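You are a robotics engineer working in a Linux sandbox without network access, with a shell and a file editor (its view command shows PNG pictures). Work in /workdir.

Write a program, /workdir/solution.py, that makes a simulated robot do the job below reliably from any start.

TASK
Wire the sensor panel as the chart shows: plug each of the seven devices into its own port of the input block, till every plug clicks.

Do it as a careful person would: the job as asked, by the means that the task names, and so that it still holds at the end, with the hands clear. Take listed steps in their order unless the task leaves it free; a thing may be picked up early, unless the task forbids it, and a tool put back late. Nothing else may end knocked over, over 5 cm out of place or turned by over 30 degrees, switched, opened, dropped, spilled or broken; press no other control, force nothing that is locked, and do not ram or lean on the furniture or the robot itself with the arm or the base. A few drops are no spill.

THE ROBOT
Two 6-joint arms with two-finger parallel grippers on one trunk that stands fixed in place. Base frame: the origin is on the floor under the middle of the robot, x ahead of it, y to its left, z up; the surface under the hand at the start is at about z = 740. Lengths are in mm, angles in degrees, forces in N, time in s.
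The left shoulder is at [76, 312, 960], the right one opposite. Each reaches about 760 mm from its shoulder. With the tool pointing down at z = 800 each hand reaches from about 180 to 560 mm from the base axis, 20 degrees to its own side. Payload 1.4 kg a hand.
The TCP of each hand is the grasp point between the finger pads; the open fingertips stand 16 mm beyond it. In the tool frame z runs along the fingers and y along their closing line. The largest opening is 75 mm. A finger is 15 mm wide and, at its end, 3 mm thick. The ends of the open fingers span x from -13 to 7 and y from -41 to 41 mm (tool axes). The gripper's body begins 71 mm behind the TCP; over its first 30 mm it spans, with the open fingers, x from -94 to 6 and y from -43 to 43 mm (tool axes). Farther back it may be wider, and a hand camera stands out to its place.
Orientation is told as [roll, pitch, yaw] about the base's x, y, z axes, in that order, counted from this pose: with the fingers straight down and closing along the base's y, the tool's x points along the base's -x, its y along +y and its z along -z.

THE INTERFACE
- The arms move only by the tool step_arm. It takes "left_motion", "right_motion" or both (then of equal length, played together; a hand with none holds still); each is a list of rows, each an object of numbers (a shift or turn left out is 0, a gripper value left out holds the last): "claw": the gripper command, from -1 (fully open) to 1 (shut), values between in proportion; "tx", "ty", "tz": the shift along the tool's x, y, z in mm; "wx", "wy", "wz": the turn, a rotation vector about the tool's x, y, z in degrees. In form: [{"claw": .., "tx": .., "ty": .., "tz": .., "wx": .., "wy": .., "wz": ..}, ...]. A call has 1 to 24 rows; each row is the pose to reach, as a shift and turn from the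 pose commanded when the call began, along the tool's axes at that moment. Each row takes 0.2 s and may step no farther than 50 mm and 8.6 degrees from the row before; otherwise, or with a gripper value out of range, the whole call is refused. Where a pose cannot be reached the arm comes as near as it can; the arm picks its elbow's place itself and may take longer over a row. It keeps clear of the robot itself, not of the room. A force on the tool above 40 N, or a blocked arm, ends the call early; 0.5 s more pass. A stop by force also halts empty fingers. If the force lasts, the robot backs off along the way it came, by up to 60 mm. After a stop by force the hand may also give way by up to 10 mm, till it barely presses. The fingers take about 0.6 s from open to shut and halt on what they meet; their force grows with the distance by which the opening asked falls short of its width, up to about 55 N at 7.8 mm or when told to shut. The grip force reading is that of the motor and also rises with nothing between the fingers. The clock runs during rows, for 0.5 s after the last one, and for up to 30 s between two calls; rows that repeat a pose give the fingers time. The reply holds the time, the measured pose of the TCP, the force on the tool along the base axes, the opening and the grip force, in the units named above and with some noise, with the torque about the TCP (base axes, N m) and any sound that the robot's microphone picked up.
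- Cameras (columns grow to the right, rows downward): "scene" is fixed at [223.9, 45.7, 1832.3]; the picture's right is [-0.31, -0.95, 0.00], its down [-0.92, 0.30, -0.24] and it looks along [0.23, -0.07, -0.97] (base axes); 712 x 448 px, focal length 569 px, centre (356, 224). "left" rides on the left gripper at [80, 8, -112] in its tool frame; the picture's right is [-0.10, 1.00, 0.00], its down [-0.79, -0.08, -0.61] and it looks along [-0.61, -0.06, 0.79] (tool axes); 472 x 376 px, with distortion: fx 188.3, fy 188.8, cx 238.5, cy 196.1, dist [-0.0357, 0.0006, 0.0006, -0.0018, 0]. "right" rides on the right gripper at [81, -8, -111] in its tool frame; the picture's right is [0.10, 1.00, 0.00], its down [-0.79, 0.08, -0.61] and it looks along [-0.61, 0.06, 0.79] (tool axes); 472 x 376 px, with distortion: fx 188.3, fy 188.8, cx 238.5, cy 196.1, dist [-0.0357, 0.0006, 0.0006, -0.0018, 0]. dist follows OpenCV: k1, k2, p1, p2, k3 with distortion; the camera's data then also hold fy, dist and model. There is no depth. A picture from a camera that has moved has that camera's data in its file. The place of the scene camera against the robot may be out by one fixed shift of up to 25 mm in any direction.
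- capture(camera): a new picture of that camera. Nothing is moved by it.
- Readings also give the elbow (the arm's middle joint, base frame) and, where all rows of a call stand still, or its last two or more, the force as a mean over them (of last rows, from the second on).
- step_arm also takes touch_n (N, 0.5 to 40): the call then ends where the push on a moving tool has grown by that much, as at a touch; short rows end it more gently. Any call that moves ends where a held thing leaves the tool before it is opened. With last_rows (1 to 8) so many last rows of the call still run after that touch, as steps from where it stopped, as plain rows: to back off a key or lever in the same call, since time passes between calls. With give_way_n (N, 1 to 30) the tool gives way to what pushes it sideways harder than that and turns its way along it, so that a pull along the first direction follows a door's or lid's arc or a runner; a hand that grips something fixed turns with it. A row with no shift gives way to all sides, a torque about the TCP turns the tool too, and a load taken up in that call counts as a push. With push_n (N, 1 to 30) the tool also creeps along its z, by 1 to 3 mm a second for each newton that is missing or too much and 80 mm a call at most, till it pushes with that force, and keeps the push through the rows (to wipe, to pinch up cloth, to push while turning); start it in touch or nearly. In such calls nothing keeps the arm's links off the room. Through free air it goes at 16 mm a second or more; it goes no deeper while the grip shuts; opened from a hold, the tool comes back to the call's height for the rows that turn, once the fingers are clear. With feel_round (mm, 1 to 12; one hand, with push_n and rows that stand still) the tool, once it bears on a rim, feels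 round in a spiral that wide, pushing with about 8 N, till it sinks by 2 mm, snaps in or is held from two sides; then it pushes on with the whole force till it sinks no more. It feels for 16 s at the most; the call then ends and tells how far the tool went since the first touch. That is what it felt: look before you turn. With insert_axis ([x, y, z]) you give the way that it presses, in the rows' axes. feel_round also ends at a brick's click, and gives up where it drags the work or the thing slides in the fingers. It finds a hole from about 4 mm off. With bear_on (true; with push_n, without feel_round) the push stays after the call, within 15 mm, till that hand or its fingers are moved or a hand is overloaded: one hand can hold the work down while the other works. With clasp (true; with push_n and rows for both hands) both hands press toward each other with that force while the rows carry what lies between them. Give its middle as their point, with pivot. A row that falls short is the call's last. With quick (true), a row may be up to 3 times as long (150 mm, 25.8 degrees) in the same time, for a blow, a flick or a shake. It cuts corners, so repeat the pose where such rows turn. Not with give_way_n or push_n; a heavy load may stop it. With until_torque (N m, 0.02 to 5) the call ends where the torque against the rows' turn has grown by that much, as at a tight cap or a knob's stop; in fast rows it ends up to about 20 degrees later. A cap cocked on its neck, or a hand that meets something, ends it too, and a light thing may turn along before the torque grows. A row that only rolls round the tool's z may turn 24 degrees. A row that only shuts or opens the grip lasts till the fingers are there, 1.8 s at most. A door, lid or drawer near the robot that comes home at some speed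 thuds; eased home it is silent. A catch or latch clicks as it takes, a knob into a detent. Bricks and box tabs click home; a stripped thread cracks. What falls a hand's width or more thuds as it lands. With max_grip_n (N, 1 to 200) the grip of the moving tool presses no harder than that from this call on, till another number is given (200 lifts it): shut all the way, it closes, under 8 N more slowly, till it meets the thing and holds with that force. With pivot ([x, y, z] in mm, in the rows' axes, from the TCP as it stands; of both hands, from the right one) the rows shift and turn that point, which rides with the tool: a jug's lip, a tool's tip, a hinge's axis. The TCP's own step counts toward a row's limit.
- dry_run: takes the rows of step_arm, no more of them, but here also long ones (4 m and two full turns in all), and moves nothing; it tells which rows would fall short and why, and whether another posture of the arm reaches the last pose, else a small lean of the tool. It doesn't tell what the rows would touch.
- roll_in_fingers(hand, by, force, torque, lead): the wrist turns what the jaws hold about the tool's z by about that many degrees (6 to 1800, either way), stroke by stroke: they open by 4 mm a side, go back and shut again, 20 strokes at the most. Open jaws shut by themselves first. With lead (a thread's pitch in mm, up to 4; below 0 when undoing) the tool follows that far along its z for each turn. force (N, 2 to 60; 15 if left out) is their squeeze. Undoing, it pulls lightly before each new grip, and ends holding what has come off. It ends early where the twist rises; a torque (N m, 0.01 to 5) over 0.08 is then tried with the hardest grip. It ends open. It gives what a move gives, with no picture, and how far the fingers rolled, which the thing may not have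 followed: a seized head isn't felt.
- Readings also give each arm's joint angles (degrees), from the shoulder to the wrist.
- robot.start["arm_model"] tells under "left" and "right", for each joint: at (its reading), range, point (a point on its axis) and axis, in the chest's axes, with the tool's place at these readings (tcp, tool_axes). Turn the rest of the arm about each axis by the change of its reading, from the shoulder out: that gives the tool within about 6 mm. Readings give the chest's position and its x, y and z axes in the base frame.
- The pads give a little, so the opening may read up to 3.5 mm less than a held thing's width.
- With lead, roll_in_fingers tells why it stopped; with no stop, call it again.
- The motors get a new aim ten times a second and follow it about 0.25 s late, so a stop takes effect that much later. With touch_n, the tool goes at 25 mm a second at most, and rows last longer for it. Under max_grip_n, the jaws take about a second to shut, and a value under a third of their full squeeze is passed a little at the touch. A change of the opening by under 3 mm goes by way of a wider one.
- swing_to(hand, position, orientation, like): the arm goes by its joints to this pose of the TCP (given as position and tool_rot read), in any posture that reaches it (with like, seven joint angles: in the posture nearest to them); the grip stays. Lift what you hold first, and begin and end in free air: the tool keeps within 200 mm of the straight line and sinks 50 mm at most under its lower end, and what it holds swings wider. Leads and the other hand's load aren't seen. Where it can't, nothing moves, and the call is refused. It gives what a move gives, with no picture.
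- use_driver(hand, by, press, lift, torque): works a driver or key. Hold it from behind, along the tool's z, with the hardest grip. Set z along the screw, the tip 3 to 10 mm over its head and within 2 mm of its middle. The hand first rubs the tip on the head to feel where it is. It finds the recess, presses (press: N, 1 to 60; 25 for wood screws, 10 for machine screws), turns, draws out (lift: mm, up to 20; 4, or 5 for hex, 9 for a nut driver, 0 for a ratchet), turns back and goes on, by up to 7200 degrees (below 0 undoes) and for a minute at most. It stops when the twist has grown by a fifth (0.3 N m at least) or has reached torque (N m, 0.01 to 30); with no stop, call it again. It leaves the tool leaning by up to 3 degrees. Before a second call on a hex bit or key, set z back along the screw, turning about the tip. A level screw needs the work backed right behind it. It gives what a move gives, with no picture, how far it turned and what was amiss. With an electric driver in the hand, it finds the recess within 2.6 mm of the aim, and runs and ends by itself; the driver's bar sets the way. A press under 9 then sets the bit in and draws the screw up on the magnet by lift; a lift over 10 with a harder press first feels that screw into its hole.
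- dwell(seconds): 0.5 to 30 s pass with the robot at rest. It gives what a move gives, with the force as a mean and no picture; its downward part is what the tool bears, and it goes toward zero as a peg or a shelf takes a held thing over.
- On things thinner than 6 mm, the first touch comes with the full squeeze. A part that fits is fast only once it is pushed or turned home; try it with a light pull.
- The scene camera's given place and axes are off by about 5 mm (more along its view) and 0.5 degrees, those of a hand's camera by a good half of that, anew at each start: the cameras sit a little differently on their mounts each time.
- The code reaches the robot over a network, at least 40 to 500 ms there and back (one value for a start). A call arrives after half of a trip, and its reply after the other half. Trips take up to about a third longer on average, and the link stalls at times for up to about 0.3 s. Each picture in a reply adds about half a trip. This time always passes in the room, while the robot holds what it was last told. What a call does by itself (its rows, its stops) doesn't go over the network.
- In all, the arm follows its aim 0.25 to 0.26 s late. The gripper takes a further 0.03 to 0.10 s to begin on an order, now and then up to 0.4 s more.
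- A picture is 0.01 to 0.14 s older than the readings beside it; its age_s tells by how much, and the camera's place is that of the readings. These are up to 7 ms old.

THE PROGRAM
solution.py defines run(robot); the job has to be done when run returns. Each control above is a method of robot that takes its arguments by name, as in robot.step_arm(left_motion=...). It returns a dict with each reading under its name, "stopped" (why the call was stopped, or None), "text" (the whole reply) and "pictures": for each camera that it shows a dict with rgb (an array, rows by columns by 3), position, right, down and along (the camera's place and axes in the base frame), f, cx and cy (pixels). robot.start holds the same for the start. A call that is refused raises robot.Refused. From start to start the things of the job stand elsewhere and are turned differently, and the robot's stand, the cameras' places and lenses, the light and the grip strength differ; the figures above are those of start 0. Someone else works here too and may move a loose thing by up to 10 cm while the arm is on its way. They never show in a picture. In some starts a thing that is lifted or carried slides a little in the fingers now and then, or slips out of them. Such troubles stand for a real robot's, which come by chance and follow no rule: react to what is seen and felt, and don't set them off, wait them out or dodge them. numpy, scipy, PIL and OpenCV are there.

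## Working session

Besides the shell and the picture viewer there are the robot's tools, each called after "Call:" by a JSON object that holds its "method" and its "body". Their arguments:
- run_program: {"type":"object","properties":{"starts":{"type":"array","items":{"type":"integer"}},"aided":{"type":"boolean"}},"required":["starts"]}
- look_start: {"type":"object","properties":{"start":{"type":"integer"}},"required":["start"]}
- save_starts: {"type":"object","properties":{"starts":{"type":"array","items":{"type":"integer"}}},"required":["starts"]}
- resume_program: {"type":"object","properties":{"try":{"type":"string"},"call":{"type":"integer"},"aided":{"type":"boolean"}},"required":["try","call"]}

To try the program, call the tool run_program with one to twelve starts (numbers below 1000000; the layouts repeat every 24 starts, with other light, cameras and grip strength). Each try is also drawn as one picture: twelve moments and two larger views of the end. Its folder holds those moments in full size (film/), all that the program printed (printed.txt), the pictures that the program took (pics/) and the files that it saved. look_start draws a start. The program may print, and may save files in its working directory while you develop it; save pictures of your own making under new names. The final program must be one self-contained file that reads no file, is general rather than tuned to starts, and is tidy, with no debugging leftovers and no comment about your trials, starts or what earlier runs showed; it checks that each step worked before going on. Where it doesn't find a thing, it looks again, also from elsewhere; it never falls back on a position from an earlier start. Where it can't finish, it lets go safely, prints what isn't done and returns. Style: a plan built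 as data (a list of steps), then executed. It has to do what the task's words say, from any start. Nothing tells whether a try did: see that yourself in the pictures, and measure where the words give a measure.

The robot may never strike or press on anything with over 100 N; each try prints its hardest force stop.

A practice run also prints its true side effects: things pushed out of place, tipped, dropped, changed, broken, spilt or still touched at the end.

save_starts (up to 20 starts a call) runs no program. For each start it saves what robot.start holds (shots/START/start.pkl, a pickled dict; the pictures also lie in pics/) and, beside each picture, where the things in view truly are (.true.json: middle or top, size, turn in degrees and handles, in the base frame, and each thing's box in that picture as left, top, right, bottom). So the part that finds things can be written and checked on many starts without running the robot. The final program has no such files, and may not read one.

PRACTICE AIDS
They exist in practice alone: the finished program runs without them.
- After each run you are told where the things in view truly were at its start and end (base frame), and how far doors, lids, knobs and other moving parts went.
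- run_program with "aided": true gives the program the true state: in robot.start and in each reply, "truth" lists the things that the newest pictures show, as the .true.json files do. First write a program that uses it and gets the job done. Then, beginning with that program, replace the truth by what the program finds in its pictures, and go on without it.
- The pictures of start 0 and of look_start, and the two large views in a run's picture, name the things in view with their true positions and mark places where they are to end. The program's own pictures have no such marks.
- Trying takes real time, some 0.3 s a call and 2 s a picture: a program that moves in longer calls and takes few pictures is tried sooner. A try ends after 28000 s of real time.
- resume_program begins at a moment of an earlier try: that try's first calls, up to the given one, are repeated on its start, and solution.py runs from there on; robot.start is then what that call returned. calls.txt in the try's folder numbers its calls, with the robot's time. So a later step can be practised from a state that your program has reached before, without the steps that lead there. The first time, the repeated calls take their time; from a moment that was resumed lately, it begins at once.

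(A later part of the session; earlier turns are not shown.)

```bash
cd /workdir; cat src/k_job*
```

```text
# ---------------------------------------------------------------- the job

class Setback(Exception):
    """An attempt has failed; the step starts again from what the pictures show."""


class NothingToTake(Setback):
    """The pictures show no plug that will do."""


# Places to look from, for the left hand (the right one mirrors them): yaw, tilt, position.
REST, FIRST_REST = (0, 0, (-200, 430, 230)), (0, 0, (-200, 312, 230))
FIRST_VIEWS = [(45, -5, (-40, 140, 200)), (90, -20, (10, 130, 170)), (0, 10, (-40, 80, 150)), (-40, 40, (-40, 170, 130)),
               (20, 0, (-80, 100, 220)), (60, -10, (0, 60, 210))]
SURVEY = [(-10, 25, (-110, 260, 185)), (70, -20, (-120, 260, 185)), (95, -20, (50, 260, 185)), (-60, 15, (10, 290, 185))]
ARCH_VIEWS = [(-15, 35, (-140, 140, 205))]
WIDE_VIEWS = [(45, 15, (10, 330, 200)), (80, 5, (-120, 330, 200)), (60, -20, (-140, 70, 230)), (-70, -5, (-130, 120, 230)), (-20, 15, (-50, 80, 235))]
ATTEMPTS, PATIENCE = 14, 4


def link(links, a, others):
    """The best evidence that a cable joins this plug or socket to one of the others."""
    return max([0.0] + [links.get(pair, 0.0) for b in others for pair in ((a, b), (b, a))])


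def free_end(socket, plugs, links, bystanders):
    """Of these plugs the one, if any, whose cable leads to the socket. It has moved since its lead was lifted."""
    tail, ties = standing(socket).at(PLUG_LENGTH), {}
    for plug in plugs:
        if np.linalg.norm(plug.at(PLUG_LENGTH) - tail) < CABLE_LENGTH:
            unmoved = any(np.linalg.norm(plug.at(30) - other.at(30)) < 10 and plug.axis @ other.axis > 0.9 for other in bystanders)
            ties[plug] = (link(links, plug, [socket]) - 0.7 * link(links, plug, plugs) + 0.3 * plug.score
                          - cdist([tail], plug.cable).min() / 300 - 0.6 * unmoved)
    note('ties', [(p.at(33).round(), round(t, 2)) for p, t in ties.items()]) #DEV
    return [plug for plug in ties if ties[plug] == max(ties.values()) and ties[plug] > -0.35]


def free_leads(plugs, links, sockets):
    """Those of the plugs whose lead has no end in a socket; those whose other end is in sight, if there are any."""
    plugs = [plug for plug in plugs if link(links, plug, sockets) <= max(0.3, link(links, plug, plugs))]
    return [plug for plug in plugs if link(links, plug, plugs) > 0.2] or plugs


def station(arm, yaw, tilt, position):
    return pose(tool_axes(arm.sign * yaw, tilt), np.multiply(position, [1, arm.sign, 1]))


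class Job:

    def __init__(self, robot):
        self.arms = {side: Arm(robot, side) for side in ('left', 'right')}
        self.bench = Bench()
        self.views = []
        self.held = None        # the plug in the working hand, in the tool's frame

    def arm_at(self, socket):
        return self.arms['left' if SOCKETS[socket][1] > 0 else 'right']

    # ---- getting about

    def look(self, arm):
        return arm.look(self.bench.plugged)

    def go(self, arm, goal, gap=None, mate=None, speed=1.0):
        """Takes the hand round the obstacles to the goal; `mate` holds the other end of its lead. Tells whether it got there."""
        path = route(arm, self.bench, goal, gap, self.held, mate)
        arrived = path is not None and not arm.follow(path, gap, speed)['cut']
        if self.held and arm.gap < 1.5:
            self.held = None
            raise Setback('the lead has slipped out of the fingers')
        return arrived

    def rest(self, side):
        arm = self.arms[side]
        goal = station(arm, *(REST if arm.sightings else FIRST_REST))
        if apart(arm.tool(), goal)[0] > 80:
            self.bench.arrange()
            if not self.go(arm, goal):
                arm.line(shifted(arm.tool(), 60 * UP), speed=0.5)
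                q = arm.joints_for(goal, arm.rest)
                if not self.go(arm, goal) and q is not None:
                    arm.follow([q])
        return apart(arm.tool(), goal)[0] < 100

    def make_way_for(self, arm):
        self.rest('left' if arm.side == 'right' else 'right')

    def find_panel(self, side):
        """Learns where the panel is for this arm, and where the fingers are for its camera."""
        arm, views = self.arms[side], []
        for place in FIRST_VIEWS:
            q = arm.joints_for(station(arm, *place), arm.rest)
            if q is None:
                continue
            arm.follow([q], MAX_GAP)
            if not arm.sightings:
                view = arm.snapshot()
                T, share, _ = find_panel(view, TABLE_Z)
                note('first lock', share, inv(T @ inv(view.told))[:3, 3]) #DEV
                if share < 0.6:
                    continue
                panel = view.told @ inv(T)
                turn = math.degrees(math.atan2(panel[1, 0], panel[0, 0]))
                arm.base = inv(pose(rot(UP, turn), [*panel[:2, 3], TABLE_Z]))
            views.append(self.look(arm))
            if len(arm.sightings) >= 4:
                break
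        self.bench.note_table([view for view in views if view.locked])
        return len(arm.sightings) >= 2 and arm.find_fingers(views)

    def survey(self, arm, colours, places):
        """Looks over this arm's side of the table. Gives the loose plugs, and for each the evidence of where its cable ends."""
        bench = self.bench
        bench.arrange()
        if apart(arm.tool(), station(arm, *places[-1]))[0] < apart(arm.tool(), station(arm, *places[0]))[0]:
            places = places[::-1]
        self.views = []
        for place in places:
            if self.go(arm, station(arm, *place), 0.0):
                self.views.append(self.look(arm))
        if len(self.views) < 2:
            raise Setback('the hand cannot get to look at the table')
        bench.note_table(self.views)
        area = Bench.CELLS[bench.top & (arm.sign * Bench.CELLS[..., 1] > -40)][:, :2]
        bench.loose[arm.sign], links = [], {}
        for colour in colours:
            plugs = find_plugs(self.views, colour, area, [standing(socket) for socket in bench.plugged])
            sockets = [socket for socket in bench.plugged if colour_of(socket) == colour and not any(socket in pair for pair in bench.arches)]
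            ends, names = plugs + [standing(socket) for socket in sockets], plugs + sockets
            for name, plug in zip(names, ends):
                endings, loose_end = trace_cable(self.views, plug, ends)
                links.update({(name, names[number]): evidence for number, (evidence, _) in endings.items()})
                plug.cable = max(endings.values(), key=lambda ending: ending[0], default=loose_end)[1]
            bench.loose[arm.sign] += plugs
        number = {plug: i for i, plug in enumerate(bench.loose[arm.sign])} #DEV
        note('survey', [(i, p.colour[0], round(p.score, 2), *p.at(33).round().astype(int), round(bearing_of(p.axis)), round(rise_of(p.axis))) for p, i in number.items()], {(number.get(a, a), number.get(b, b)): round(float(v), 2) for (a, b), v in links.items()}) #DEV
        keep_scene(self, arm) #DEV
        return bench.loose[arm.sign], links

    def check_sockets(self, arm):
        """If a plug was heard to unlatch, it is one that the pictures miss, or else that of the device last worked on."""
        bench = self.bench
        plugged = [socket for socket in bench.plugged if self.arm_at(socket) is arm]
        empty = [socket for socket in plugged if plug_score(self.views, standing(socket)) < -0.44]
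        if UNLATCHING in arm.heard:
            arm.heard.discard(UNLATCHING)
            bench.doubtful.update(empty or [socket for socket in plugged if socket in DEVICES][-1:])
        if bench.doubtful or empty: note('DOUBT', bench.doubtful, 'empty', empty) #DEV
        for socket in bench.doubtful.intersection(empty):
            bench.vacate(socket)

    # ---- handling a plug

    def choose(self, arm, plugs):
        """A plug and the best grip on it. Far leads go first."""
        choices = []
        for plug in plugs:
            self.bench.arrange(but=plug)
            best = None
            for grips in (low_grips, top_grips, turned_grips, cable_grips):
                best = best_grip(arm, self.bench, grips(plug), best.cost if best else 50) or best
            choices += [(best.cost - 5 * plug.score - plug.tip[0] / 30, plug, best)] if best else []
        note('choices', [(p.at(33)[:2].round(), g.way, round(g.cost, 1)) for _, p, g in choices]) #DEV
        if not choices:
            raise NothingToTake('no plug can be taken')
        note('chosen', min(choices, key=lambda choice: choice[0])[2].way) #DEV
        return min(choices, key=lambda choice: choice[0])[1:]

    def refit(self, arm, plug, grip, earlier_views):
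        """Looks at the plug again, and gives the grip as it has to be now."""
        view = self.look(arm)
        if earlier_views:
            seen = fit_plug(earlier_views + [view] * 3, plug, 2.5, 6)
        else:
            seen = slide_plug(view, plug, unit([plug.axis, np.cross(plug.axis, UP)]), [3.0, 3.0], turn=6.0)
        note('refit', seen.at(30) - plug.at(30), round(bearing_of(seen.axis) - bearing_of(plug.axis)), round(rise_of(seen.axis)), round(seen.score, 2), round(plug_score([view], seen), 2)) #DEV
        if plug_score([view], seen) < 0.2:
            if grip.plug is plug:
                self.bench.bystanders += [plug] * (plug.score < 0.45)
                raise Setback('the plug is not where it was')
            return grip
        R = Rotation.align_vectors([seen.axis], [plug.axis])[0].as_matrix()
        change = pose(R, seen.tip - R @ plug.tip) if grip.plug is plug else np.eye(4)
        plug.tip, plug.axis = seen.tip, seen.axis
        return replace(grip, tool=change @ grip.tool)

    def pick(self, arm, plug, grip):
        """Takes the plug and lifts it."""
        bench, on_plug = self.bench, grip.plug is plug
        bench.arrange()
        bench.failed_grips.append(grip.tool)
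        if not self.go(arm, shifted(grip.tool, ABOVE_PLUG * UP), grip.gap):
            raise Setback('the way to the plug is blocked')
        grip = self.refit(arm, plug, grip, self.views)
        if not arm.line(shifted(grip.tool, 14 * UP), speed=0.4):
            raise Setback('the plug is out of reach')
        grip = self.refit(arm, plug, grip, [])
        arm.settle(shifted(grip.tool, 12 * UP), PAD, [2.5, 2.5, 6], 2)
        held = self.between_fingers(arm, grip, 2.0 * on_plug, self.touch_down(arm, grip.tool))
        arm.send([arm.leaning(arm.tool(), PAD, -1.5 * UP)] * 3, 0)
        arm.line(shifted(arm.tool(), 30 * UP), speed=0.5, gap=0)
        if on_plug:
            held = self.check_hold(arm, held)
        elif arm.gap < 1.5:
            raise Setback('the cable is not in the fingers')
        bench.failed_grips.pop()
        bench.lift(plug)
        self.held = held

    def touch_down(self, arm, goal):
        """Lowers the hand to the goal, and on till the fingertips bear on the table if that is near. Tells whether it is."""
        spare = fingertip_height(goal, arm.gap)
        for deeper in spare + np.array([5, 10, 15]) if spare < 7 else [1]:
            arm.line(shifted(goal, -deeper * UP), speed=0.2, free=False)
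            if arm.tool()[2, 3] > goal[2, 3] - deeper + 3.5:
                break
        return spare < 7

    def between_fingers(self, arm, grip, doubt, on_table):
        """Looks at the plug between the open fingers. Gives the pose in the tool's frame that it will have when they close."""
        view, plug = self.look(arm), grip.plug
        T = arm.tool()
        note('at grip, tool off', T[:3, 3] - grip.tool[:3, 3], 'tips', fingertip_height(T, arm.gap).round(1)) #DEV
        if T[2, 3] > grip.tool[2, 3] + 6.5:
            raise Setback('a finger stands on something')
        if doubt:
            seen = slide_plug(view, plug, unit([plug.axis, np.cross(plug.axis, UP)]), [doubt, 2.0], turn=doubt)
            plug = seen if seen.score > 0.2 else plug
        if on_table:        # the touch tells the hand's height better than the pictures do
            T = shifted(T, -0.8 * np.clip(fingertip_height(T, arm.gap), -7, 3) * UP)
        lying = moved(plug, inv(T))
        axis = unit(lying.axis * [1, 0, 1])
        held = Plug(plug.colour, lying.at(grip.back) * [1, 0, 1] + grip.back * axis, axis)
        note('held back', round((held.tip - PAD) @ axis, 1), 'deep', round(np.cross(axis, held.tip - PAD)[1], 1), 'side', lying.at(grip.back)[1].round(1), 'lean', round(math.degrees(math.atan2(axis[0], axis[2]))), 'score', round(plug.score, 2)) #DEV
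        truth('lying', arm, held) #DEV
        return held

    def check_hold(self, arm, held):
        """Looks how far the plug has slid along its axis; fails if it is not in the fingers."""
        view = self.look(arm)
        T = view.T @ inv(arm.mount)
        seen = moved(slide_plug(view, moved(held, T), (T[:3, :3] @ held.axis)[None], [5.0]), inv(T))
        note('hold gap', arm.gap, 'slide', round((seen.tip - held.tip) @ held.axis, 1), 'score', round(seen.score, 2), 'tip', seen.tip) #DEV
        truth('hold', arm, seen) #DEV
        if not 10 < arm.gap < 18.5:
            raise Setback('the plug is not in the fingers')
        return seen if seen.score > 0.25 else replace(held, score=seen.score)

    def pull_out(self, arm, socket):
        """Takes hold of the plug that stands in the socket and draws it out."""
        bench, plug, axis = self.bench, standing(socket), rot([0, 1, 0], PUSH_LEAN - 2) @ UP
        held = Plug(plug.colour, PAD + GRIP_BACK * axis, axis)
        note('PULL OUT', socket) #DEV
        bench.arrange(vacant=socket)
        yaws = [yaw for yaw, _ in approaches(arm, bench, held, socket)[:3]]
        bench.arrange()
        for yaw in yaws:
            goal = upright(held, yaw, plug.tip)
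            if self.go(arm, backed_off(goal, yaw), OPEN_GAP):
                break
        else:
            raise Setback('the way to the plug is blocked')
        self.look(arm)
        arm.line(goal, speed=0.3, free=False)
        self.look(arm)
        arm.settle(goal, PAD, [2, 2, 2], 2)
        held = self.between_fingers(arm, Grip(plug, GRIP_BACK, goal), 0, False)
        arm.grip(0)
        if arm.gap < 10:
            bench.vacate(socket)
            raise Setback('the socket is empty')
        if not Fitting(arm, held, yaw, SOCKETS[socket], bench.plugged).withdraw():
            bench.doubtful.discard(socket)
            raise Setback('the plug is fast after all')
        self.held = self.check_hold(arm, held)
        bench.vacate(socket)

    def lay_out(self, arm, socket):
        """Lets the lead's free end dangle, and sets it down where the way to the socket will leave it easy to take."""
        watch('picked', self, arm) #DEV
        goal = hang_pose(arm, self.bench, self.held, socket)
        if goal is not None and self.go(arm, goal):
            watch('hung', self, arm) #DEV
            arm.line(shifted(goal, -75 * UP), speed=0.2)
            watch('sunk', self, arm) #DEV

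    def insert(self, arm, socket, mate, gap):
        """Carries the held plug, which the fingers closed on to this gap, to the socket, pushes it home and lets go of it."""
        bench, mouth, taken = self.bench, SOCKETS[socket], self.held
        for yaw, give in approaches(arm, bench, taken, socket)[:3]:
            if self.go(arm, upright(taken, yaw, mouth + ABOVE_SOCKET * UP, give), mate=mate, speed=0.6):
                break
        else:
            raise Setback('the way to the socket is blocked')
        watch('hover', self, arm) #DEV
        held = self.held = self.check_hold(arm, taken)
        if arm.gap < gap - 0.35 or held.score < 0.1 or not -2.7 < back_of(held) - back_of(taken) < 1.8:
            raise Setback('the plug has moved in the fingers')
        arm.heard.discard(LATCHING)
        fitting = Fitting(arm, held, yaw, mouth, bench.plugged)
        latched = fitting.find_mouth(give) and fitting.push_home()
        if not latched and fitting.withdraw() and arm.gap > 10:
            raise Setback('the plug does not go in')
        bench.plugged.append(socket)
        self.held = None
        arm.grip(RELEASE_GAP)
        arm.line(backed_off(arm.tool(), yaw), speed=0.5)
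        if not latched:
            bench.doubtful.add(socket)
            raise Setback('the plug has not clicked, and has not come back with the hand')

    def put_away(self, arm, mate=None):
        """Lays whatever the hand holds on the table, and lets go; `mate` holds the lead's other end, if any does."""
        if self.held and arm.gap > 1.5:
            goal = lay_down_pose(arm, self.bench, self.held, tethered_spots(arm, mate) if mate else open_spots(arm))
            path = None if goal is None else route(arm, self.bench, shifted(goal, 25 * UP), None, self.held, mate)
            if path is not None and not arm.follow(path, speed=0.6)['cut']:
                arm.line(goal, speed=0.3, free=False)
        self.held = None
        arm.grip(OPEN_GAP)
        arm.line(shifted(arm.tool(), 45 * UP), speed=0.5)

    # ---- steps

    def plug_in(self, arm, pair, places):
        """Sets one plug of a pair's lead: a doubtful one, else the device's, else the port's."""
        bench, colour = self.bench, colour_of(pair[0])
        colours = {colour_of(device) for device, port in WIRING if self.arm_at(device) is arm and port not in bench.plugged}
        plugs, links = self.survey(arm, sorted(colours | {colour}), places + ARCH_VIEWS * (pair[0] in bench.plugged))
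        self.check_sockets(arm)
        socket, mate = sorted(pair, key=lambda socket: (socket not in bench.doubtful, socket in bench.plugged))
        mate = mate if mate in bench.plugged else None
        if bench.is_fast(socket):
            return
        note('=== STEP', [socket]) #DEV
        try:
            if socket in bench.doubtful:
                self.pull_out(arm, socket)
            else:
                wanted = [plug for plug in plugs if plug.colour == colour]
                wanted = free_end(mate, wanted, links, bench.bystanders) if mate else free_leads(wanted, links, bench.plugged)
                self.pick(arm, *self.choose(arm, wanted))
            gap = arm.gap
            if not fits_socket(self.held):
                raise Setback('the grip is not fit for a socket')
            if not mate:
                socket, bench.bystanders = pair[0], list(plugs)
                self.lay_out(arm, socket)
            self.insert(arm, socket, mate, gap)
        except Setback as setback:
            note('SETBACK', socket, setback) #DEV
            self.put_away(arm, mate)
            raise
        if mate:
            bench.arches[pair] = arch(*map(standing, pair))

    def connect(self, *pair):
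        """Joins a device to its port. If the lead's second end proves too hard to get, the first is drawn out to begin afresh."""
        arm, bench = self.arm_at(pair[0]), self.bench
        trouble, unseen = 0, False
        for _ in range(ATTEMPTS):
            if all(map(bench.is_fast, pair)) and UNLATCHING not in arm.heard:
                break
            if not trouble:
                bench.forget_tries()
            self.make_way_for(arm)
            try:
                self.plug_in(arm, pair, SURVEY + WIDE_VIEWS * unseen)
                trouble, unseen = 0, False
            except Setback as setback:
                unseen = isinstance(setback, NothingToTake)
                trouble += 2 if unseen else 1
            ends = [socket for socket in pair if socket in bench.plugged]
            if trouble >= PATIENCE and len(ends) == 1 and bench.is_fast(ends[0]):
                trouble, unseen = 0, False
                bench.doubtful.update(ends)
            elif trouble >= PATIENCE and unseen:
                break
        return all(map(bench.is_fast, pair))

    def relay(self, side):
        """If the other arm lacks a lead and this one has it, lays it in front of the panel on the other's side."""
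        arm, bench = self.arms[side], self.bench
        lacking = {colour_of(device) for device, port in WIRING if self.arm_at(device) is not arm and not {device, port} & set(bench.plugged)}
        for _ in range(3 if lacking else 0):
            self.make_way_for(arm)
            try:
                plugs, links = self.survey(arm, sorted(lacking), SURVEY + WIDE_VIEWS)
                self.pick(arm, *self.choose(arm, free_leads(plugs, links, bench.plugged)))
                goal = lay_down_pose(arm, bench, self.held, relay_spots(arm))
                if goal is None or not any(self.go(arm, shifted(goal, [0, 190 * arm.sign, height])) for height in (250, 170)):
                    raise Setback('the way to the other side is blocked')
                if arm.line(shifted(goal, 25 * UP), speed=0.4) and arm.line(goal, speed=0.3, free=False):
                    self.held = None
                    self.put_away(arm)
                    return True
                raise Setback('the lead could not be laid down')
            except NothingToTake:
                break
            except Setback as setback:
                note('SETBACK', 'relay', setback) #DEV
                self.put_away(arm)
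        return not lacking


SIDES = ['left', 'right']
CLEAR = [(Job.rest, side) for side in SIDES]
FIND = [(step, side) for side in SIDES for step in (Job.find_panel, Job.rest)]
WIRE = [(Job.connect, device, port) for device, port in WIRING] + CLEAR
RELAY = [(Job.relay, side) for side in SIDES]
PLAN = CLEAR + FIND + WIRE + RELAY + WIRE + WIRE      # a step that has nothing left to do moves nothing


def run(robot):
    job = Job(robot)
    for step, *arguments in PLAN:
        note('=== STEP', step.__name__, arguments) #DEV
        if not step(job, *arguments) and step is Job.find_panel:
            print('The panel was not found.')
            break
    for device, port in WIRING:
        if not (job.bench.is_fast(device) and job.bench.is_fast(port)):
            print('Not done:', device, 'to port', port)
```

```bash
cd /workdir; cat src/j_fitting* src/h_bench*
```

```text
# ---------------------------------------------------------------- getting a plug into a socket

class Fitting:
    """A held plug at a socket. Places are told from the socket's mouth: ahead, sideways, up."""

    def __init__(self, arm, held, yaw, mouth, plugged):
        self.arm, self.held, self.yaw, self.mouth, self.plugged = arm, held, yaw, mouth, plugged

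    def tip(self):
        return rot(UP, -self.yaw) @ (placed(self.arm.tool(), self.held.tip) - self.mouth)

    def tool_for(self, tip, give=0.0, lean=None):
        held = self.held if lean is None else swivelled(self.held, lean)
        return upright(held, self.yaw, self.mouth + rot(UP, self.yaw) @ tip, give)

    def press_along(self, goal, speed, rub=0.0):
        self.arm.line(goal, speed=speed, free=False, pressing=(self.held.tip, rub * heading(self.yaw) - TOUCH * UP))
        self.arm.look(self.plugged)

    def find_mouth(self, give):
        """The camera can't tell well how far ahead the plug is. So its nose is set on the near rim and slid on till it drops in."""
        arm, drift = self.arm, 0.0
        for behind, aside in ((7, 0), (5, 0), (8, 1.2), (4, -1.2)):
            above = self.tool_for([-behind, aside, 6], give)
            arm.line(above, speed=0.3)
            arm.look(self.plugged)
            arm.settle(above, self.held.tip, [2.5, 1.0, 2.5], 2)
            note('before', 'yaw', self.yaw, 'give', give, 'tip', self.tip()) #DEV
            truth('before', arm, self.held) #DEV
            arm.line(shifted(above, -8 * UP), speed=0.08, free=False)
            rim = self.tip()[2]
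            self.press_along(self.tool_for([6, aside - drift, rim - 0.7], give), 0.015, RUB)
            ahead, sideways, height = self.tip()
            note('lowered tip', self.tip(), 'rim', rim.round(1)) #DEV
            truth('lowered', arm, self.held) #DEV
            if -5 < ahead < 5.5 and abs(sideways) < 4 and -10.5 < height < min(rim - 2.3, -1.5) and (ahead > -2 or self.is_caught(give)):
                return True
            drift = float(np.clip(drift + 0.8 * (sideways - aside), -5, 5))
            self.withdraw()
        return False

    def is_caught(self, give):
        """A nose that has dropped beside the socket, not into it, can be drawn back freely."""
        before = self.tip()
        self.press_along(self.tool_for(before - [9, 0, 0.7], give), 0.04, -RUB)
        note('back test', before, self.tip()) #DEV
        if self.tip()[0] < before[0] - 5:
            return False
        self.press_along(self.tool_for(before - [0, 0, 0.7], give), 0.1)
        return True

    def told_lean(self):
        """How the plug must lean in the fingers for its nose to be in the middle of the socket."""
        T, back = self.arm.tool(), back_of(self.held)
        run = (self.mouth - placed(T, self.held.at(back)))[:2]
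        x, _, z = [*run, -math.sqrt(max(back ** 2 - run @ run, 1))] @ T[:3, :3]
        return math.degrees(math.atan2(x, z))

    def is_borne(self):
        """Whether the plug is still between the pads, and its nose no deeper than the socket."""
        return self.arm.gap > 10 and self.tip()[2] > -14

    def stand_up(self, lean):
        """Raises the wrist while the socket holds the nose, so that the plug turns to this lean in a light grip.

        Tells whether the socket still bears the plug.
        """
        if not self.arm.aim_is_sure:
            self.arm.confirm_aim()
        self.arm.grip(0, max_grip_n=LIGHT_GRIP)
        behind, depth = 4.5, self.tip()[2] - 1
        for _ in range(3):
            self.press_along(self.tool_for([-behind, 0, depth], lean=lean), 0.15)
            self.held = swivelled(self.held, self.told_lean())
            note('stood up, lean', round(lean_of(self.held)), 'tip', self.tip(), 'gap', self.arm.gap) #DEV
            truth('stood', self.arm, self.held) #DEV
            if lean_of(self.held) < lean + 4 or not self.is_borne():
                break
            behind += 0.6 * (lean_of(self.held) - lean)
        self.arm.grip(0, max_grip_n=200)
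        return self.is_borne()

    def push(self, force, gives):
        """Pushes with the hand rocked to each of these angles, and wiggles, till the plug clicks. Tells whether it did."""
        arm = self.arm
        for give, wiggling in itertools.product(gives, (False, True)):
            if LATCHING not in arm.heard and arm.gap > 10 and self.tip()[2] > -19:
                goal = self.tool_for([0, 0, self.tip()[2] - 3], give)
                aim = arm.leaning(goal, self.held.tip, -force * UP)
                if wiggling:
                    sides = [WIGGLE * min(step / 3, 1) * heading(self.yaw + 30 * step) for step in range(1, 16)]
                    arm.send([arm.leaning(goal, self.held.tip, side - force * UP) for side in sides] + [aim] * 2)
                else:
                    arm.ease_to(aim, 8)
                note('pressed', give, wiggling, 'F', _DEV['last'][arm.side + '_ft_force'], 'tip', self.tip(), LATCHING in arm.heard) #DEV
                truth('pressed', arm, self.held, True) #DEV
        arm.relax()
        return LATCHING in arm.heard

    def push_home(self):
        """A plug only latches upright, and how it leans in the fingers is known to a few degrees at best."""
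        surprise = self.told_lean() - lean_of(self.held)
        self.held = swivelled(self.held, lean_of(self.held) + surprise - np.clip(surprise, -7, 1))
        note('lean', round(lean_of(self.held)), 'surprise', round(surprise)) #DEV
        if lean_of(self.held) > PUSH_LEAN + 6 and not self.stand_up(PUSH_LEAN - 2):
            return False
        return self.push(PUSH, [1, 6]) or self.is_borne() and self.stand_up(PUSH_LEAN - 9) and self.push(HARD_PUSH, [3, 9, 15, -3])

    def withdraw(self):
        """Draws the plug clear of the socket, pulling harder while it sticks. Tells whether it came out."""
        arm, heard = self.arm, set(self.arm.heard)
        for pull in (3, 10, 16, 22, 28):
            arm.ease_to(arm.leaning(self.tool_for([0, 0, self.tip()[2] + 6], 3), self.held.tip, pull * UP), 5)
            note('pulled', pull, self.tip()) #DEV
            if self.tip()[2] > 2:
                break
        clear = self.tip()[2] > 2
        if clear:
            arm.line(self.tool_for([0, 0, ABOVE_SOCKET]), speed=0.3, free=False)
        else:
            arm.relax()
        arm.heard = heard
        return clear


# ---------------------------------------------------------------- what stands in the way

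SEATED_DEPTH = 11.0


def colour_of(socket):
    return {**DEVICES, **PORTS}[socket][2]


def standing(socket):
    return Plug(colour_of(socket), SOCKETS[socket] - SEATED_DEPTH * UP, -UP)


def arch(a, b):
    """The likely course of a cable from plug a to plug b."""
    s = np.linspace(0, 1, 40)[:, None]
    ends = a.at(PLUG_LENGTH), b.at(PLUG_LENGTH)
    curves = [(1 - s) ** 3 * ends[0] + 3 * (1 - s) ** 2 * s * (ends[0] - pull * a.axis) + 3 * (1 - s) * s ** 2 * (ends[1] - pull * b.axis)
              + s ** 3 * ends[1] for pull in range(20, 200, 15)]
    return min(curves, key=lambda curve: abs(np.linalg.norm(np.diff(curve, axis=0), axis=1).sum() - CABLE_LENGTH))


class Bench:
    """The table as last seen: the panel, the plugs and cables, and tall things such as the chart."""

    CELL = 4.0
    XS, YS = np.arange(-320, 400, CELL), np.arange(-600, 601, CELL)
    CELLS = grid(XS, YS, [0]).reshape(len(XS), len(YS), 3)
    ON_PANEL = (np.abs(CELLS[..., :2]) < np.add(PLATE, 12)).all(2)

    def __init__(self):
        self.plugged, self.doubtful = [], set()     # sockets with a plug in them; those whose plug has to be set anew
        self.arches = {}        # the cable between each pair of joined sockets
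        self.loose = {1: [], -1: []}        # plugs lying on the left and on the right
        self.bystanders = []        # plugs as they lay before the present lead was lifted
        self.forget_tries()
        self.seen_bare = np.zeros(self.ON_PANEL.shape, bool)
        self.note_table([])
        self.arrange()

    def forget_tries(self):
        self.failed_grips, self.tried_places = [], np.zeros((0, 3))

    def is_fast(self, socket):
        return socket in self.plugged and socket not in self.doubtful

    def vacate(self, socket):
        self.plugged.remove(socket)
        self.doubtful.discard(socket)
        self.arches = {pair: curve for pair, curve in self.arches.items() if socket not in pair}
        self.arrange()

    def note_table(self, views):
        """Whatever is beyond the panel and has never shown the table's blue counts as a tall thing."""
        for view in views:
            uv = view.project(self.CELLS)
            self.seen_bare |= (sample(view.channel['yellow'], uv) < view.table_tone / 2) & view.shows(uv)
        bare = cv2.morphologyEx(self.seen_bare.astype(np.uint8), cv2.MORPH_OPEN, np.ones((2, 2)), borderValue=0)
        self.top = cv2.morphologyEx(bare | self.ON_PANEL, cv2.MORPH_CLOSE, np.ones((9, 9))) > 0
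        tall = (~self.top & (self.CELLS[..., 0] > PLATE[0] + 45)).astype(np.uint8)
        self.from_tall = self.CELL * (cv2.distanceTransform(1 - tall, cv2.DIST_L2, 5) - cv2.distanceTransform(tall, cv2.DIST_L2, 5))
        self.from_edge = self.CELL * cv2.distanceTransform((self.top & ~self.ON_PANEL).astype(np.uint8), cv2.DIST_L2, 5)

    def lookup(self, plan, points):
        return sample(plan, (points[..., 1::-1] - [self.YS[0], self.XS[0]]) / self.CELL)

    def arrange(self, but=None, vacant=None):
        """Gathers the obstacles, leaving out a loose plug or the one in a socket, with its cable."""
        def tree(parts):
            return cKDTree(np.vstack([[0, 0, -500], *parts]))
        backs, loose = np.arange(6, 50, 5.0), [plug for plug in self.loose[1] + self.loose[-1] if plug is not but]
        cables = np.vstack([[0, 0, -500], *[plug.cable for plug in loose], *[self.arches[pair] for pair in self.arches if vacant not in pair]])
        if but is not None:
            cables = cables[cdist(cables, but.cable[:22]).min(1) > 7]
        self.fixed = tree([standing(socket).at(backs) for socket in self.plugged if socket != vacant]
                          + [centre - 7 * UP for centre in [*SOCKETS.values(), CAP]])
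        self.movable, self.bendable = tree([plug.at(backs) for plug in loose]), tree([cables])

    def lift(self, plug):
        """Forgets a plug that the hand has taken, with the rest of its lead."""
        for side, plugs in self.loose.items():
            self.loose[side] = [other for other in plugs if other is not plug and np.linalg.norm(other.at(PLUG_LENGTH) - plug.cable[-1]) > 8]
        self.arrange()

    def room(self, poses, balls):
        """For each pose of these balls: their distance from fixed things, from loose plugs and from cables (up to 20 mm)."""
        poses, nearest = np.array(poses), np.full((3, len(poses)), 20.0)
        for radius in np.unique(balls[:, 3]):
            some = balls[balls[:, 3] == radius, :3]
            points = (some @ poses[:, :3, :3].transpose(0, 2, 1) + poses[:, None, :3, 3]).reshape(-1, 3)
            fingertip = np.tile((some[:, 2] > 0) & (radius == 0), len(poses))      # these may graze
            fixed, movable, bendable = (tree.query(points, distance_upper_bound=radius + 29)[0] for tree in (self.fixed, self.movable, self.bendable))
            from_tall = self.lookup(self.from_tall, points)
            fixed = np.min([np.minimum(points[:, 2], PANEL.distance(points)) + 6 * fingertip, fixed - 8.5 + 3 * fingertip,
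                            np.maximum(from_tall, (points[:, 2] - 70 + 2 * from_tall) / 2.2) - 6, TABLE_HALF_WIDTH - np.abs(points[:, 1])], 0)
            distances = np.array([fixed, movable - 8, bendable - CABLE_RADIUS]) - radius
            nearest = np.minimum(nearest, distances.reshape(3, len(poses), -1).min(2))
        return nearest.T

    def crowding(self, poses, balls, margins):
        """For each pose a cost that grows as the balls come nearer than the margins; about 10 at a touch."""
        short = np.maximum(1 - self.room(poses, balls) / margins, 0)
        return (np.minimum(short, [99, 2, 1.5]) ** 2) @ [16.0, 5.0, 1.5]
```

```bash
cd /workdir; cat src/i_planning*
```

```text
# ---------------------------------------------------------------- choosing grips and ways

OPEN_GAP, NARROW_GAP, HOLD_GAP, RELEASE_GAP = 32.0, 24.0, 14.0, 28.0
GRIP_BACK = 34.0        # the pads go so far behind a plug's tip
SLOPES = [59, 63, 67, 72, 77, 83]       # of the fingers to the table; at less, the gripper's body meets it
PUSH_LEAN = 57.0        # a plug that leans more in the fingers is turned to this, lest the camera meet the panel
LIGHT_GRIP, TOUCH, RUB, WIGGLE, PUSH, HARD_PUSH = 1.0, 3.5, 2.0, 4.0, 20.0, 28.0      # forces
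ABOVE_PLUG, ABOVE_SOCKET = 45.0, 22.0
TETHER, CARRY_HEIGHT = 210.0, 190.0     # for the tail of a plug whose lead is plugged in at the other end
HANG_RADIUS, HANG_HEIGHT = 250.0, 345.0      # of a lead's free end about the socket of its other end


@dataclass
class Grip:
    plug: Plug              # for a grip on the cable: a plug in line with the cable at that place
    back: float             # how far behind the plug's tip the pads are
    tool: np.ndarray
    gap: float = OPEN_GAP
    cost: float = 0.0
    way: object = None #DEV


def moved(plug, T):
    return Plug(plug.colour, placed(T, plug.tip), T[:3, :3] @ plug.axis, plug.score)


def laden_balls(held):
    backs = np.arange(5, PLUG_LENGTH, 8)
    return np.vstack([hand_balls(HOLD_GAP), np.c_[held.at(backs), plug_radius(backs) - 3]])


def fingertip_height(T, gap):
    balls = hand_balls(round(gap))
    return placed(T, balls[balls[:, 2] > 12, :3])[:, 2].min()


def grip_on(plug, back, lean, roll, skew, gap):
    """`lean` lies between fingers and plug, with the camera on the nose's side; `roll` is about the plug, `skew` across it."""
    closing = rot(plug.axis, roll) @ unit(np.cross(plug.axis, UP))
    over = np.cross(closing, plug.axis)
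    c, s = math.cos(math.radians(lean)), math.sin(math.radians(lean))
    R = rot(over, skew) @ np.stack([s * plug.axis + c * over, closing, c * plug.axis - s * over], 1)
    lowest = fingertip_height(pose(R, plug.at(back) - R @ PAD), gap)
    return Grip(plug, back, pose(R, plug.at(back) - min(lowest, 2.5) * over - R @ PAD), gap, (min(lowest, 0) / 1.5) ** 2)


def lean_of(held):
    """The angle between the fingers and the held plug; below zero if the camera is on the cable's side."""
    return math.degrees(math.atan2(held.axis[0], held.axis[2]))


def back_of(held):
    """How far behind the held plug's tip the pads are."""
    return (held.tip - PAD) @ held.axis


def swivelled(held, lean):
    """The held plug, turned between the pads."""
    axis = rot([0, 1, 0], lean) @ UP
    return Plug(held.colour, held.at(back_of(held)) + back_of(held) * axis, axis)


def fits_socket(held):
    """Whether the pads are on the plug's body, and the fingers at an angle that leaves them room at a socket."""
    return BODY_FROM + 4 < back_of(held) < BODY_TO + 3 and 35 < lean_of(held) < 82


def low_grips(plug):
    """Grips that leave the hand clear of the panel when the plug points down."""
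    for slope, roll, skew, gap in grid(SLOPES, [0, -8, 8], [0, -10, 10], [OPEN_GAP, NARROW_GAP]):
        lean = slope + rise_of(plug.axis)
        if 45 < lean < 80:
            grip = grip_on(plug, GRIP_BACK, lean, roll, skew, gap)
            grip.cost += (max(lean - PUSH_LEAN, 0) / 7) ** 2 + (roll / 7) ** 2 + (skew / 7) ** 2 + 2 * (gap < OPEN_GAP) + (rise_of(plug.axis) / 20) ** 2
            grip.way = np.array([lean, roll, skew, gap]).round() #DEV
            yield grip


def top_grips(plug, back=GRIP_BACK, gaps=(OPEN_GAP, NARROW_GAP, 20.0), turned=0, cost=12.0):
    """Grips from above. They need little room, but serve only to lay the plug elsewhere."""
    for slope, roll, skew, gap in grid([70, 85, 100, 120], [0, -15, 15, -35, 35], [0, -20, 20], gaps):
        grip = grip_on(plug, back, slope + rise_of(plug.axis) * (-1 if turned else 1), roll, turned + skew, gap)
        grip.cost += cost + ((slope - 80) / 22) ** 2 + (roll / 12) ** 2 + (skew / 14) ** 2 + (OPEN_GAP - gap) / 5
        grip.way = np.array([slope, roll, turned + skew, gap, back]).round() #DEV
        yield grip


def turned_grips(plug):
    """Grips from above for a plug that points away from the robot."""
    return top_grips(plug, turned=180, cost=15.0)


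def cable_grips(plug):
    for i, turned in itertools.product(range(2, min(len(plug.cable) - 2, 20), 3), (0, 180)):
        back, axis = PLUG_LENGTH + CABLE_STEP * i, unit(plug.cable[i - 2] - plug.cable[i + 2])
        if abs(axis[2]) < 0.85:
            yield from top_grips(Plug(plug.colour, plug.cable[i] + back * axis, axis), back, [NARROW_GAP], turned, 24 + i / 2)


def best_grip(arm, bench, grips, limit):
    """The cheapest of these grips that the arm reaches and that costs less than the limit, or None."""
    grips, best = [grip for grip in grips if grip.cost < limit], None
    for gap in {grip.gap for grip in grips}:
        some = [grip for grip in grips if grip.gap == gap]
        costs = np.max([bench.crowding([shifted(grip.tool, height * UP) for grip in some], hand_balls(opening), [5, 6, 4])
                        for height, opening in ((0, gap), (0, HOLD_GAP + 4), (20, gap))], 0)
        beside = bench.bendable.query([placed(grip.tool, PAD + [[0, -10, 0], [0, 10, 0]]) for grip in some])[0].min(1)
        for grip, cost in zip(some, costs + 6 * ramp(-beside, -13, -7)):      # a cable beside the plug might be pinched with it
            tried = np.reshape([apart(T, grip.tool) for T in bench.failed_grips], (-1, 2))
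            grip.cost += cost + (np.exp(-(tried[:, 0] / 14) ** 2) * (2 + 5 * np.exp(-(tried[:, 1] / 20) ** 2))).sum()
    for grip in sorted(grips, key=lambda grip: grip.cost)[:70]:
        if grip.cost > limit:
            break
        q = arm.joints_for(grip.tool, arm.rest)
        if q is not None:
            grip.cost += (max(60 - q[2], 0) / 12) ** 2
            if grip.cost < limit and arm.joints_for(shifted(grip.tool, ABOVE_PLUG * UP), q) is not None:
                best, limit = grip, grip.cost
    return best


def open_spots(arm):
    """Where a free lead's plug might be laid: middles, headings and costs."""
    x, y, pointing = grid(np.arange(-130, 100, 32), np.arange(230, 431, 33), [200, 230, 260]).T
    return np.c_[x, arm.sign * y, 0 * x], arm.sign * pointing, ((pointing - 240) / 60) ** 2 + ((y - 280) / 120) ** 2


def tethered_spots(arm, socket):
    """The same for a lead whose cable arches from the socket to the table and curls on from there."""
    bearing = np.arange(39, 160, 6)
    pointing = arm.sign * (bearing + 42)
    return SOCKETS[socket] + 130 * heading(arm.sign * bearing) + 61 * heading(pointing), pointing, ((bearing - 87) / 35) ** 2


def relay_spots(arm):
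    """The same for a lead that the other arm is to have: in front of the panel, on that arm's side."""
    x, y, pointing = grid([-175, -160, -145], np.arange(0, 181, 30), [230, 260]).T
    return np.c_[x, -arm.sign * y, 0 * x], arm.sign * pointing, ((y - 180) / 60) ** 2


def free_places(arm, bench, held, spots, ways):
    """(cost, plug) for those spots where the table is free, cheapest first. `ways` (slope, skew) are grips that need room."""
    middles, pointing, costs = spots
    middles, axes = middles * [1, 1, 0] + REST_HEIGHT * UP, heading(pointing)
    costs = costs + (np.maximum(middles[:, 0], 0) / 30) ** 2      # far off, the wrist can't bend to a plug that points back
    costs = costs + 8 * np.exp(-(cdist(middles, bench.tried_places) / 35) ** 2).sum(1)
    spine = middles[:, None] + np.array([-20, 0, 25, 50])[:, None] * axes[:, None]
    for spare, weight in ((bench.lookup(bench.from_edge, spine) - 10, 12), (bench.movable.query(spine)[0] - 12, 12), (bench.bendable.query(spine)[0], 4)):
        costs = costs + weight * np.maximum(1 - spare.min(1) / 30, 0) ** 2
    plugs = [Plug(held.colour, middle + GRIP_BACK * axis, axis) for middle, axis in zip(middles, axes)]
    tools = [[grip_on(plug, GRIP_BACK, slope, 0, skew, OPEN_GAP).tool for plug in plugs] for slope, skew in ways]
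    costs = costs + np.max([bench.crowding(poses, hand_balls(NARROW_GAP), [12, 16, 4]) for poses in tools], 0)
    places = []
    for index in np.argsort(costs):
        q = arm.joints_for(tools[0][index], arm.rest, margin=6.0)
        if q is not None and all(arm.joints_for(shifted(poses[index], 30 * UP), q, margin=6.0) is not None for poses in tools):
            places.append((costs[index] + (max(65 - q[2], 0) / 12) ** 2, plugs[index]))
        if len(places) == 25 or len(places) > 10 and costs[index] > min(places, key=lambda place: place[0])[0] + 6:
            break
    return sorted(places, key=lambda place: place[0])


def lay_down_pose(arm, bench, held, spots):
    """The tool's pose that puts the held plug where it can be taken again, or None."""
    lean, back, now = lean_of(held), back_of(held), moved(held, arm.tool())
    slope, skew = float(np.clip(lean % 180, 75, 100)), 180 * (lean < 0)
    places = free_places(arm, bench, held, spots, [(slope, skew), (70, 0)])
    for cost, plug in sorted(places, key=lambda place: place[0] + np.linalg.norm(place[1].tip - now.tip) / 100):
        for height in (2, 10, 20, 35):
            T = shifted(grip_on(plug, back, slope, 0, skew, OPEN_GAP).tool, height * UP)
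            if bench.room([T], hand_balls(OPEN_GAP))[0, 0] > 2 and arm.joints_for(T, arm.rest) is not None:
                note('place', plug.at(33).round(), round(bearing_of(plug.axis)), round(cost, 1)) #DEV
                bench.tried_places = np.vstack([bench.tried_places, plug.at(GRIP_BACK)])
                return T
    return None


def hang_pose(arm, bench, held, socket):
    """The tool's pose that lets the lead's free end dangle beyond the place where it is to lie, or None."""
    for cost, plug in free_places(arm, bench, held, tethered_spots(arm, socket), [(70, 0)]):
        for radius, give in itertools.product((HANG_RADIUS, HANG_RADIUS - 45), (0, -20, -40, -60)):
            over = SOCKETS[socket] + radius * unit((plug.at(GRIP_BACK) - SOCKETS[socket]) * [1, 1, 0])
            R = upright(held, -10 * arm.sign, over, give)[:3, :3]
            tail = over * [1, 1, 0] + [-25 + 0.3 * give, 0, HANG_HEIGHT]
            T = pose(R, tail - R @ held.at(PLUG_LENGTH))
            q = arm.joints_for(T, arm.rest, margin=12.0)
            sunk = None if q is None else arm.joints_for(shifted(T, -75 * UP), q, margin=8.0)
            if sunk is not None and min(arm.room(q), arm.room(sunk)) > 18:
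                note('hang for', plug.at(33).round(), round(cost, 1), 'radius', radius, 'give', give, q.round()) #DEV
                return T
    return None


def upright(held, yaw, tip, give=0.0):
    """The tool's pose that points the held plug down at `tip`; `give` lowers the camera's side by so many degrees."""
    R = tool_axes(yaw, 60)
    R = rot(R[:, 1], -give) @ Rotation.align_vectors([-UP], [R @ held.axis])[0].as_matrix() @ R
    return pose(R, tip - R @ held.tip)


def backed_off(T, yaw):
    return shifted(T, 15 * UP - 35 * heading(yaw))


def approaches(arm, bench, held, socket):
    """The ways (yaw, give) in which the hand can set the held plug into the socket and push it home, cheapest first."""
    mouth, seat, choices = SOCKETS[socket], standing(socket).tip, []
    turned = held if lean_of(held) < PUSH_LEAN + 5 else swivelled(held, PUSH_LEAN)
    gives = np.array([0.0] if turned is held else [0.0, -3, -6, -9, -12])
    for yaw in np.arange(-110, 111, 5.0):
        costs = bench.crowding([upright(held, yaw, mouth - 5 * UP, give) for give in gives], hand_balls(HOLD_GAP), [11, 9, 14]) + (gives / 5) ** 2
        give = gives[costs.argmin()]
        hover, pushed = upright(held, yaw, mouth + ABOVE_SOCKET * UP, give), upright(turned, yaw, seat, give=3)
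        q = arm.joints_for(pushed, arm.rest, margin=5.0)
        if q is not None and all(arm.joints_for(T, q) is not None for T in (hover, shifted(hover, -28 * UP))):
            leaving = [upright(turned, yaw, seat), backed_off(upright(turned, yaw, seat), yaw)]
            cost = costs.min() + bench.crowding([hover, pushed], hand_balls(HOLD_GAP), [9, 9, 14]).sum()
            cost += bench.crowding(leaving, hand_balls(RELEASE_GAP), [6, 6, 8]).max()
            cost += (max(18 - arm.room(q + arm.bend(q, turned.tip, -PUSH * UP)), 0) / 5) ** 2
            choices.append((cost + ((yaw + 20 * arm.sign) / 60) ** 2, yaw, give))
    note('yaws', [(int(y), int(g), round(c, 1)) for c, y, g in sorted(choices)[:6]]) #DEV
    return [choice[1:] for choice in sorted(choices)]


def strain(tails, mate):
    """Prices the places of a plug's tail where its cable is taut, or so low and slack that it may wind round the mate."""
    span = np.linalg.norm(tails - standing(mate).at(PLUG_LENGTH), axis=1)
    return (np.maximum(span - TETHER, 0) / 10) ** 2 + (np.maximum(CARRY_HEIGHT - tails[:, 2], 0) / 60) ** 2


def route(arm, bench, goal, gap, held, mate):
    """Joint waypoints to the goal, or None: straight, or by way of a place over each end."""
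    balls = laden_balls(held) if held else hand_balls(max(gap or 0, 2 * round(arm.gap / 2)))

    def leg(A, B):
        poses = glide(A, B, 22, 10)
        pull = strain(np.array([placed(T, held.at(PLUG_LENGTH)) for T in poses]), mate) if mate else 0
        return apart(A, B)[0] / 60 + (bench.crowding(poses, balls, [14, 12, 16]) + pull).sum()

    def ways_out(T):
        back = unit(np.cross(UP, T[:3, 1]))
        places = [shifted(T, height * UP + aside) for height in (0, 40, 85, 130, 175) if T[2, 3] + height < 290 or not height
                  for aside in (np.zeros(3), 60 * back, [-70, 0, 0], [-140, 0, 0])]
        return [(leg(T, place), place) for place in places if arm.joints_for(place, arm.rest) is not None] or [(0, T)]

    def walk(stops):
        path = [arm.q]
        for A, B in zip(stops, stops[1:]):
            part = arm.straight(A, B, path[-1])
            if part is None:
                return None
            path += part
        return path[1:]

    if all(arm.joints_for(goal, q, margin=2.5) is None for q in (arm.rest, arm.q)):
        return None
    start = arm.tool()
    best_cost, best = leg(start, goal), walk([start, goal])
    if best and best_cost < apart(start, goal)[0] / 60 + 1.5:
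        return best
    best_cost = best_cost if best else math.inf
    pairs = [(a + b, apart(A, B)[0] / 60, A, B) for (a, A), (b, B) in itertools.product(ways_out(start), ways_out(goal))]
    for ends, length, A, B in sorted(pairs, key=lambda pair: pair[0] + pair[1])[:150]:
        if ends + length > best_cost:
            break
        cost = ends + leg(A, B)
        path = walk([start, A, B, goal]) if cost < best_cost - 0.3 else None
        if path:
            best_cost, best = cost, path
    note('route cost', round(best_cost, 1), 'length', round(apart(start, goal)[0] / 60, 1)) #DEV
    return best
```

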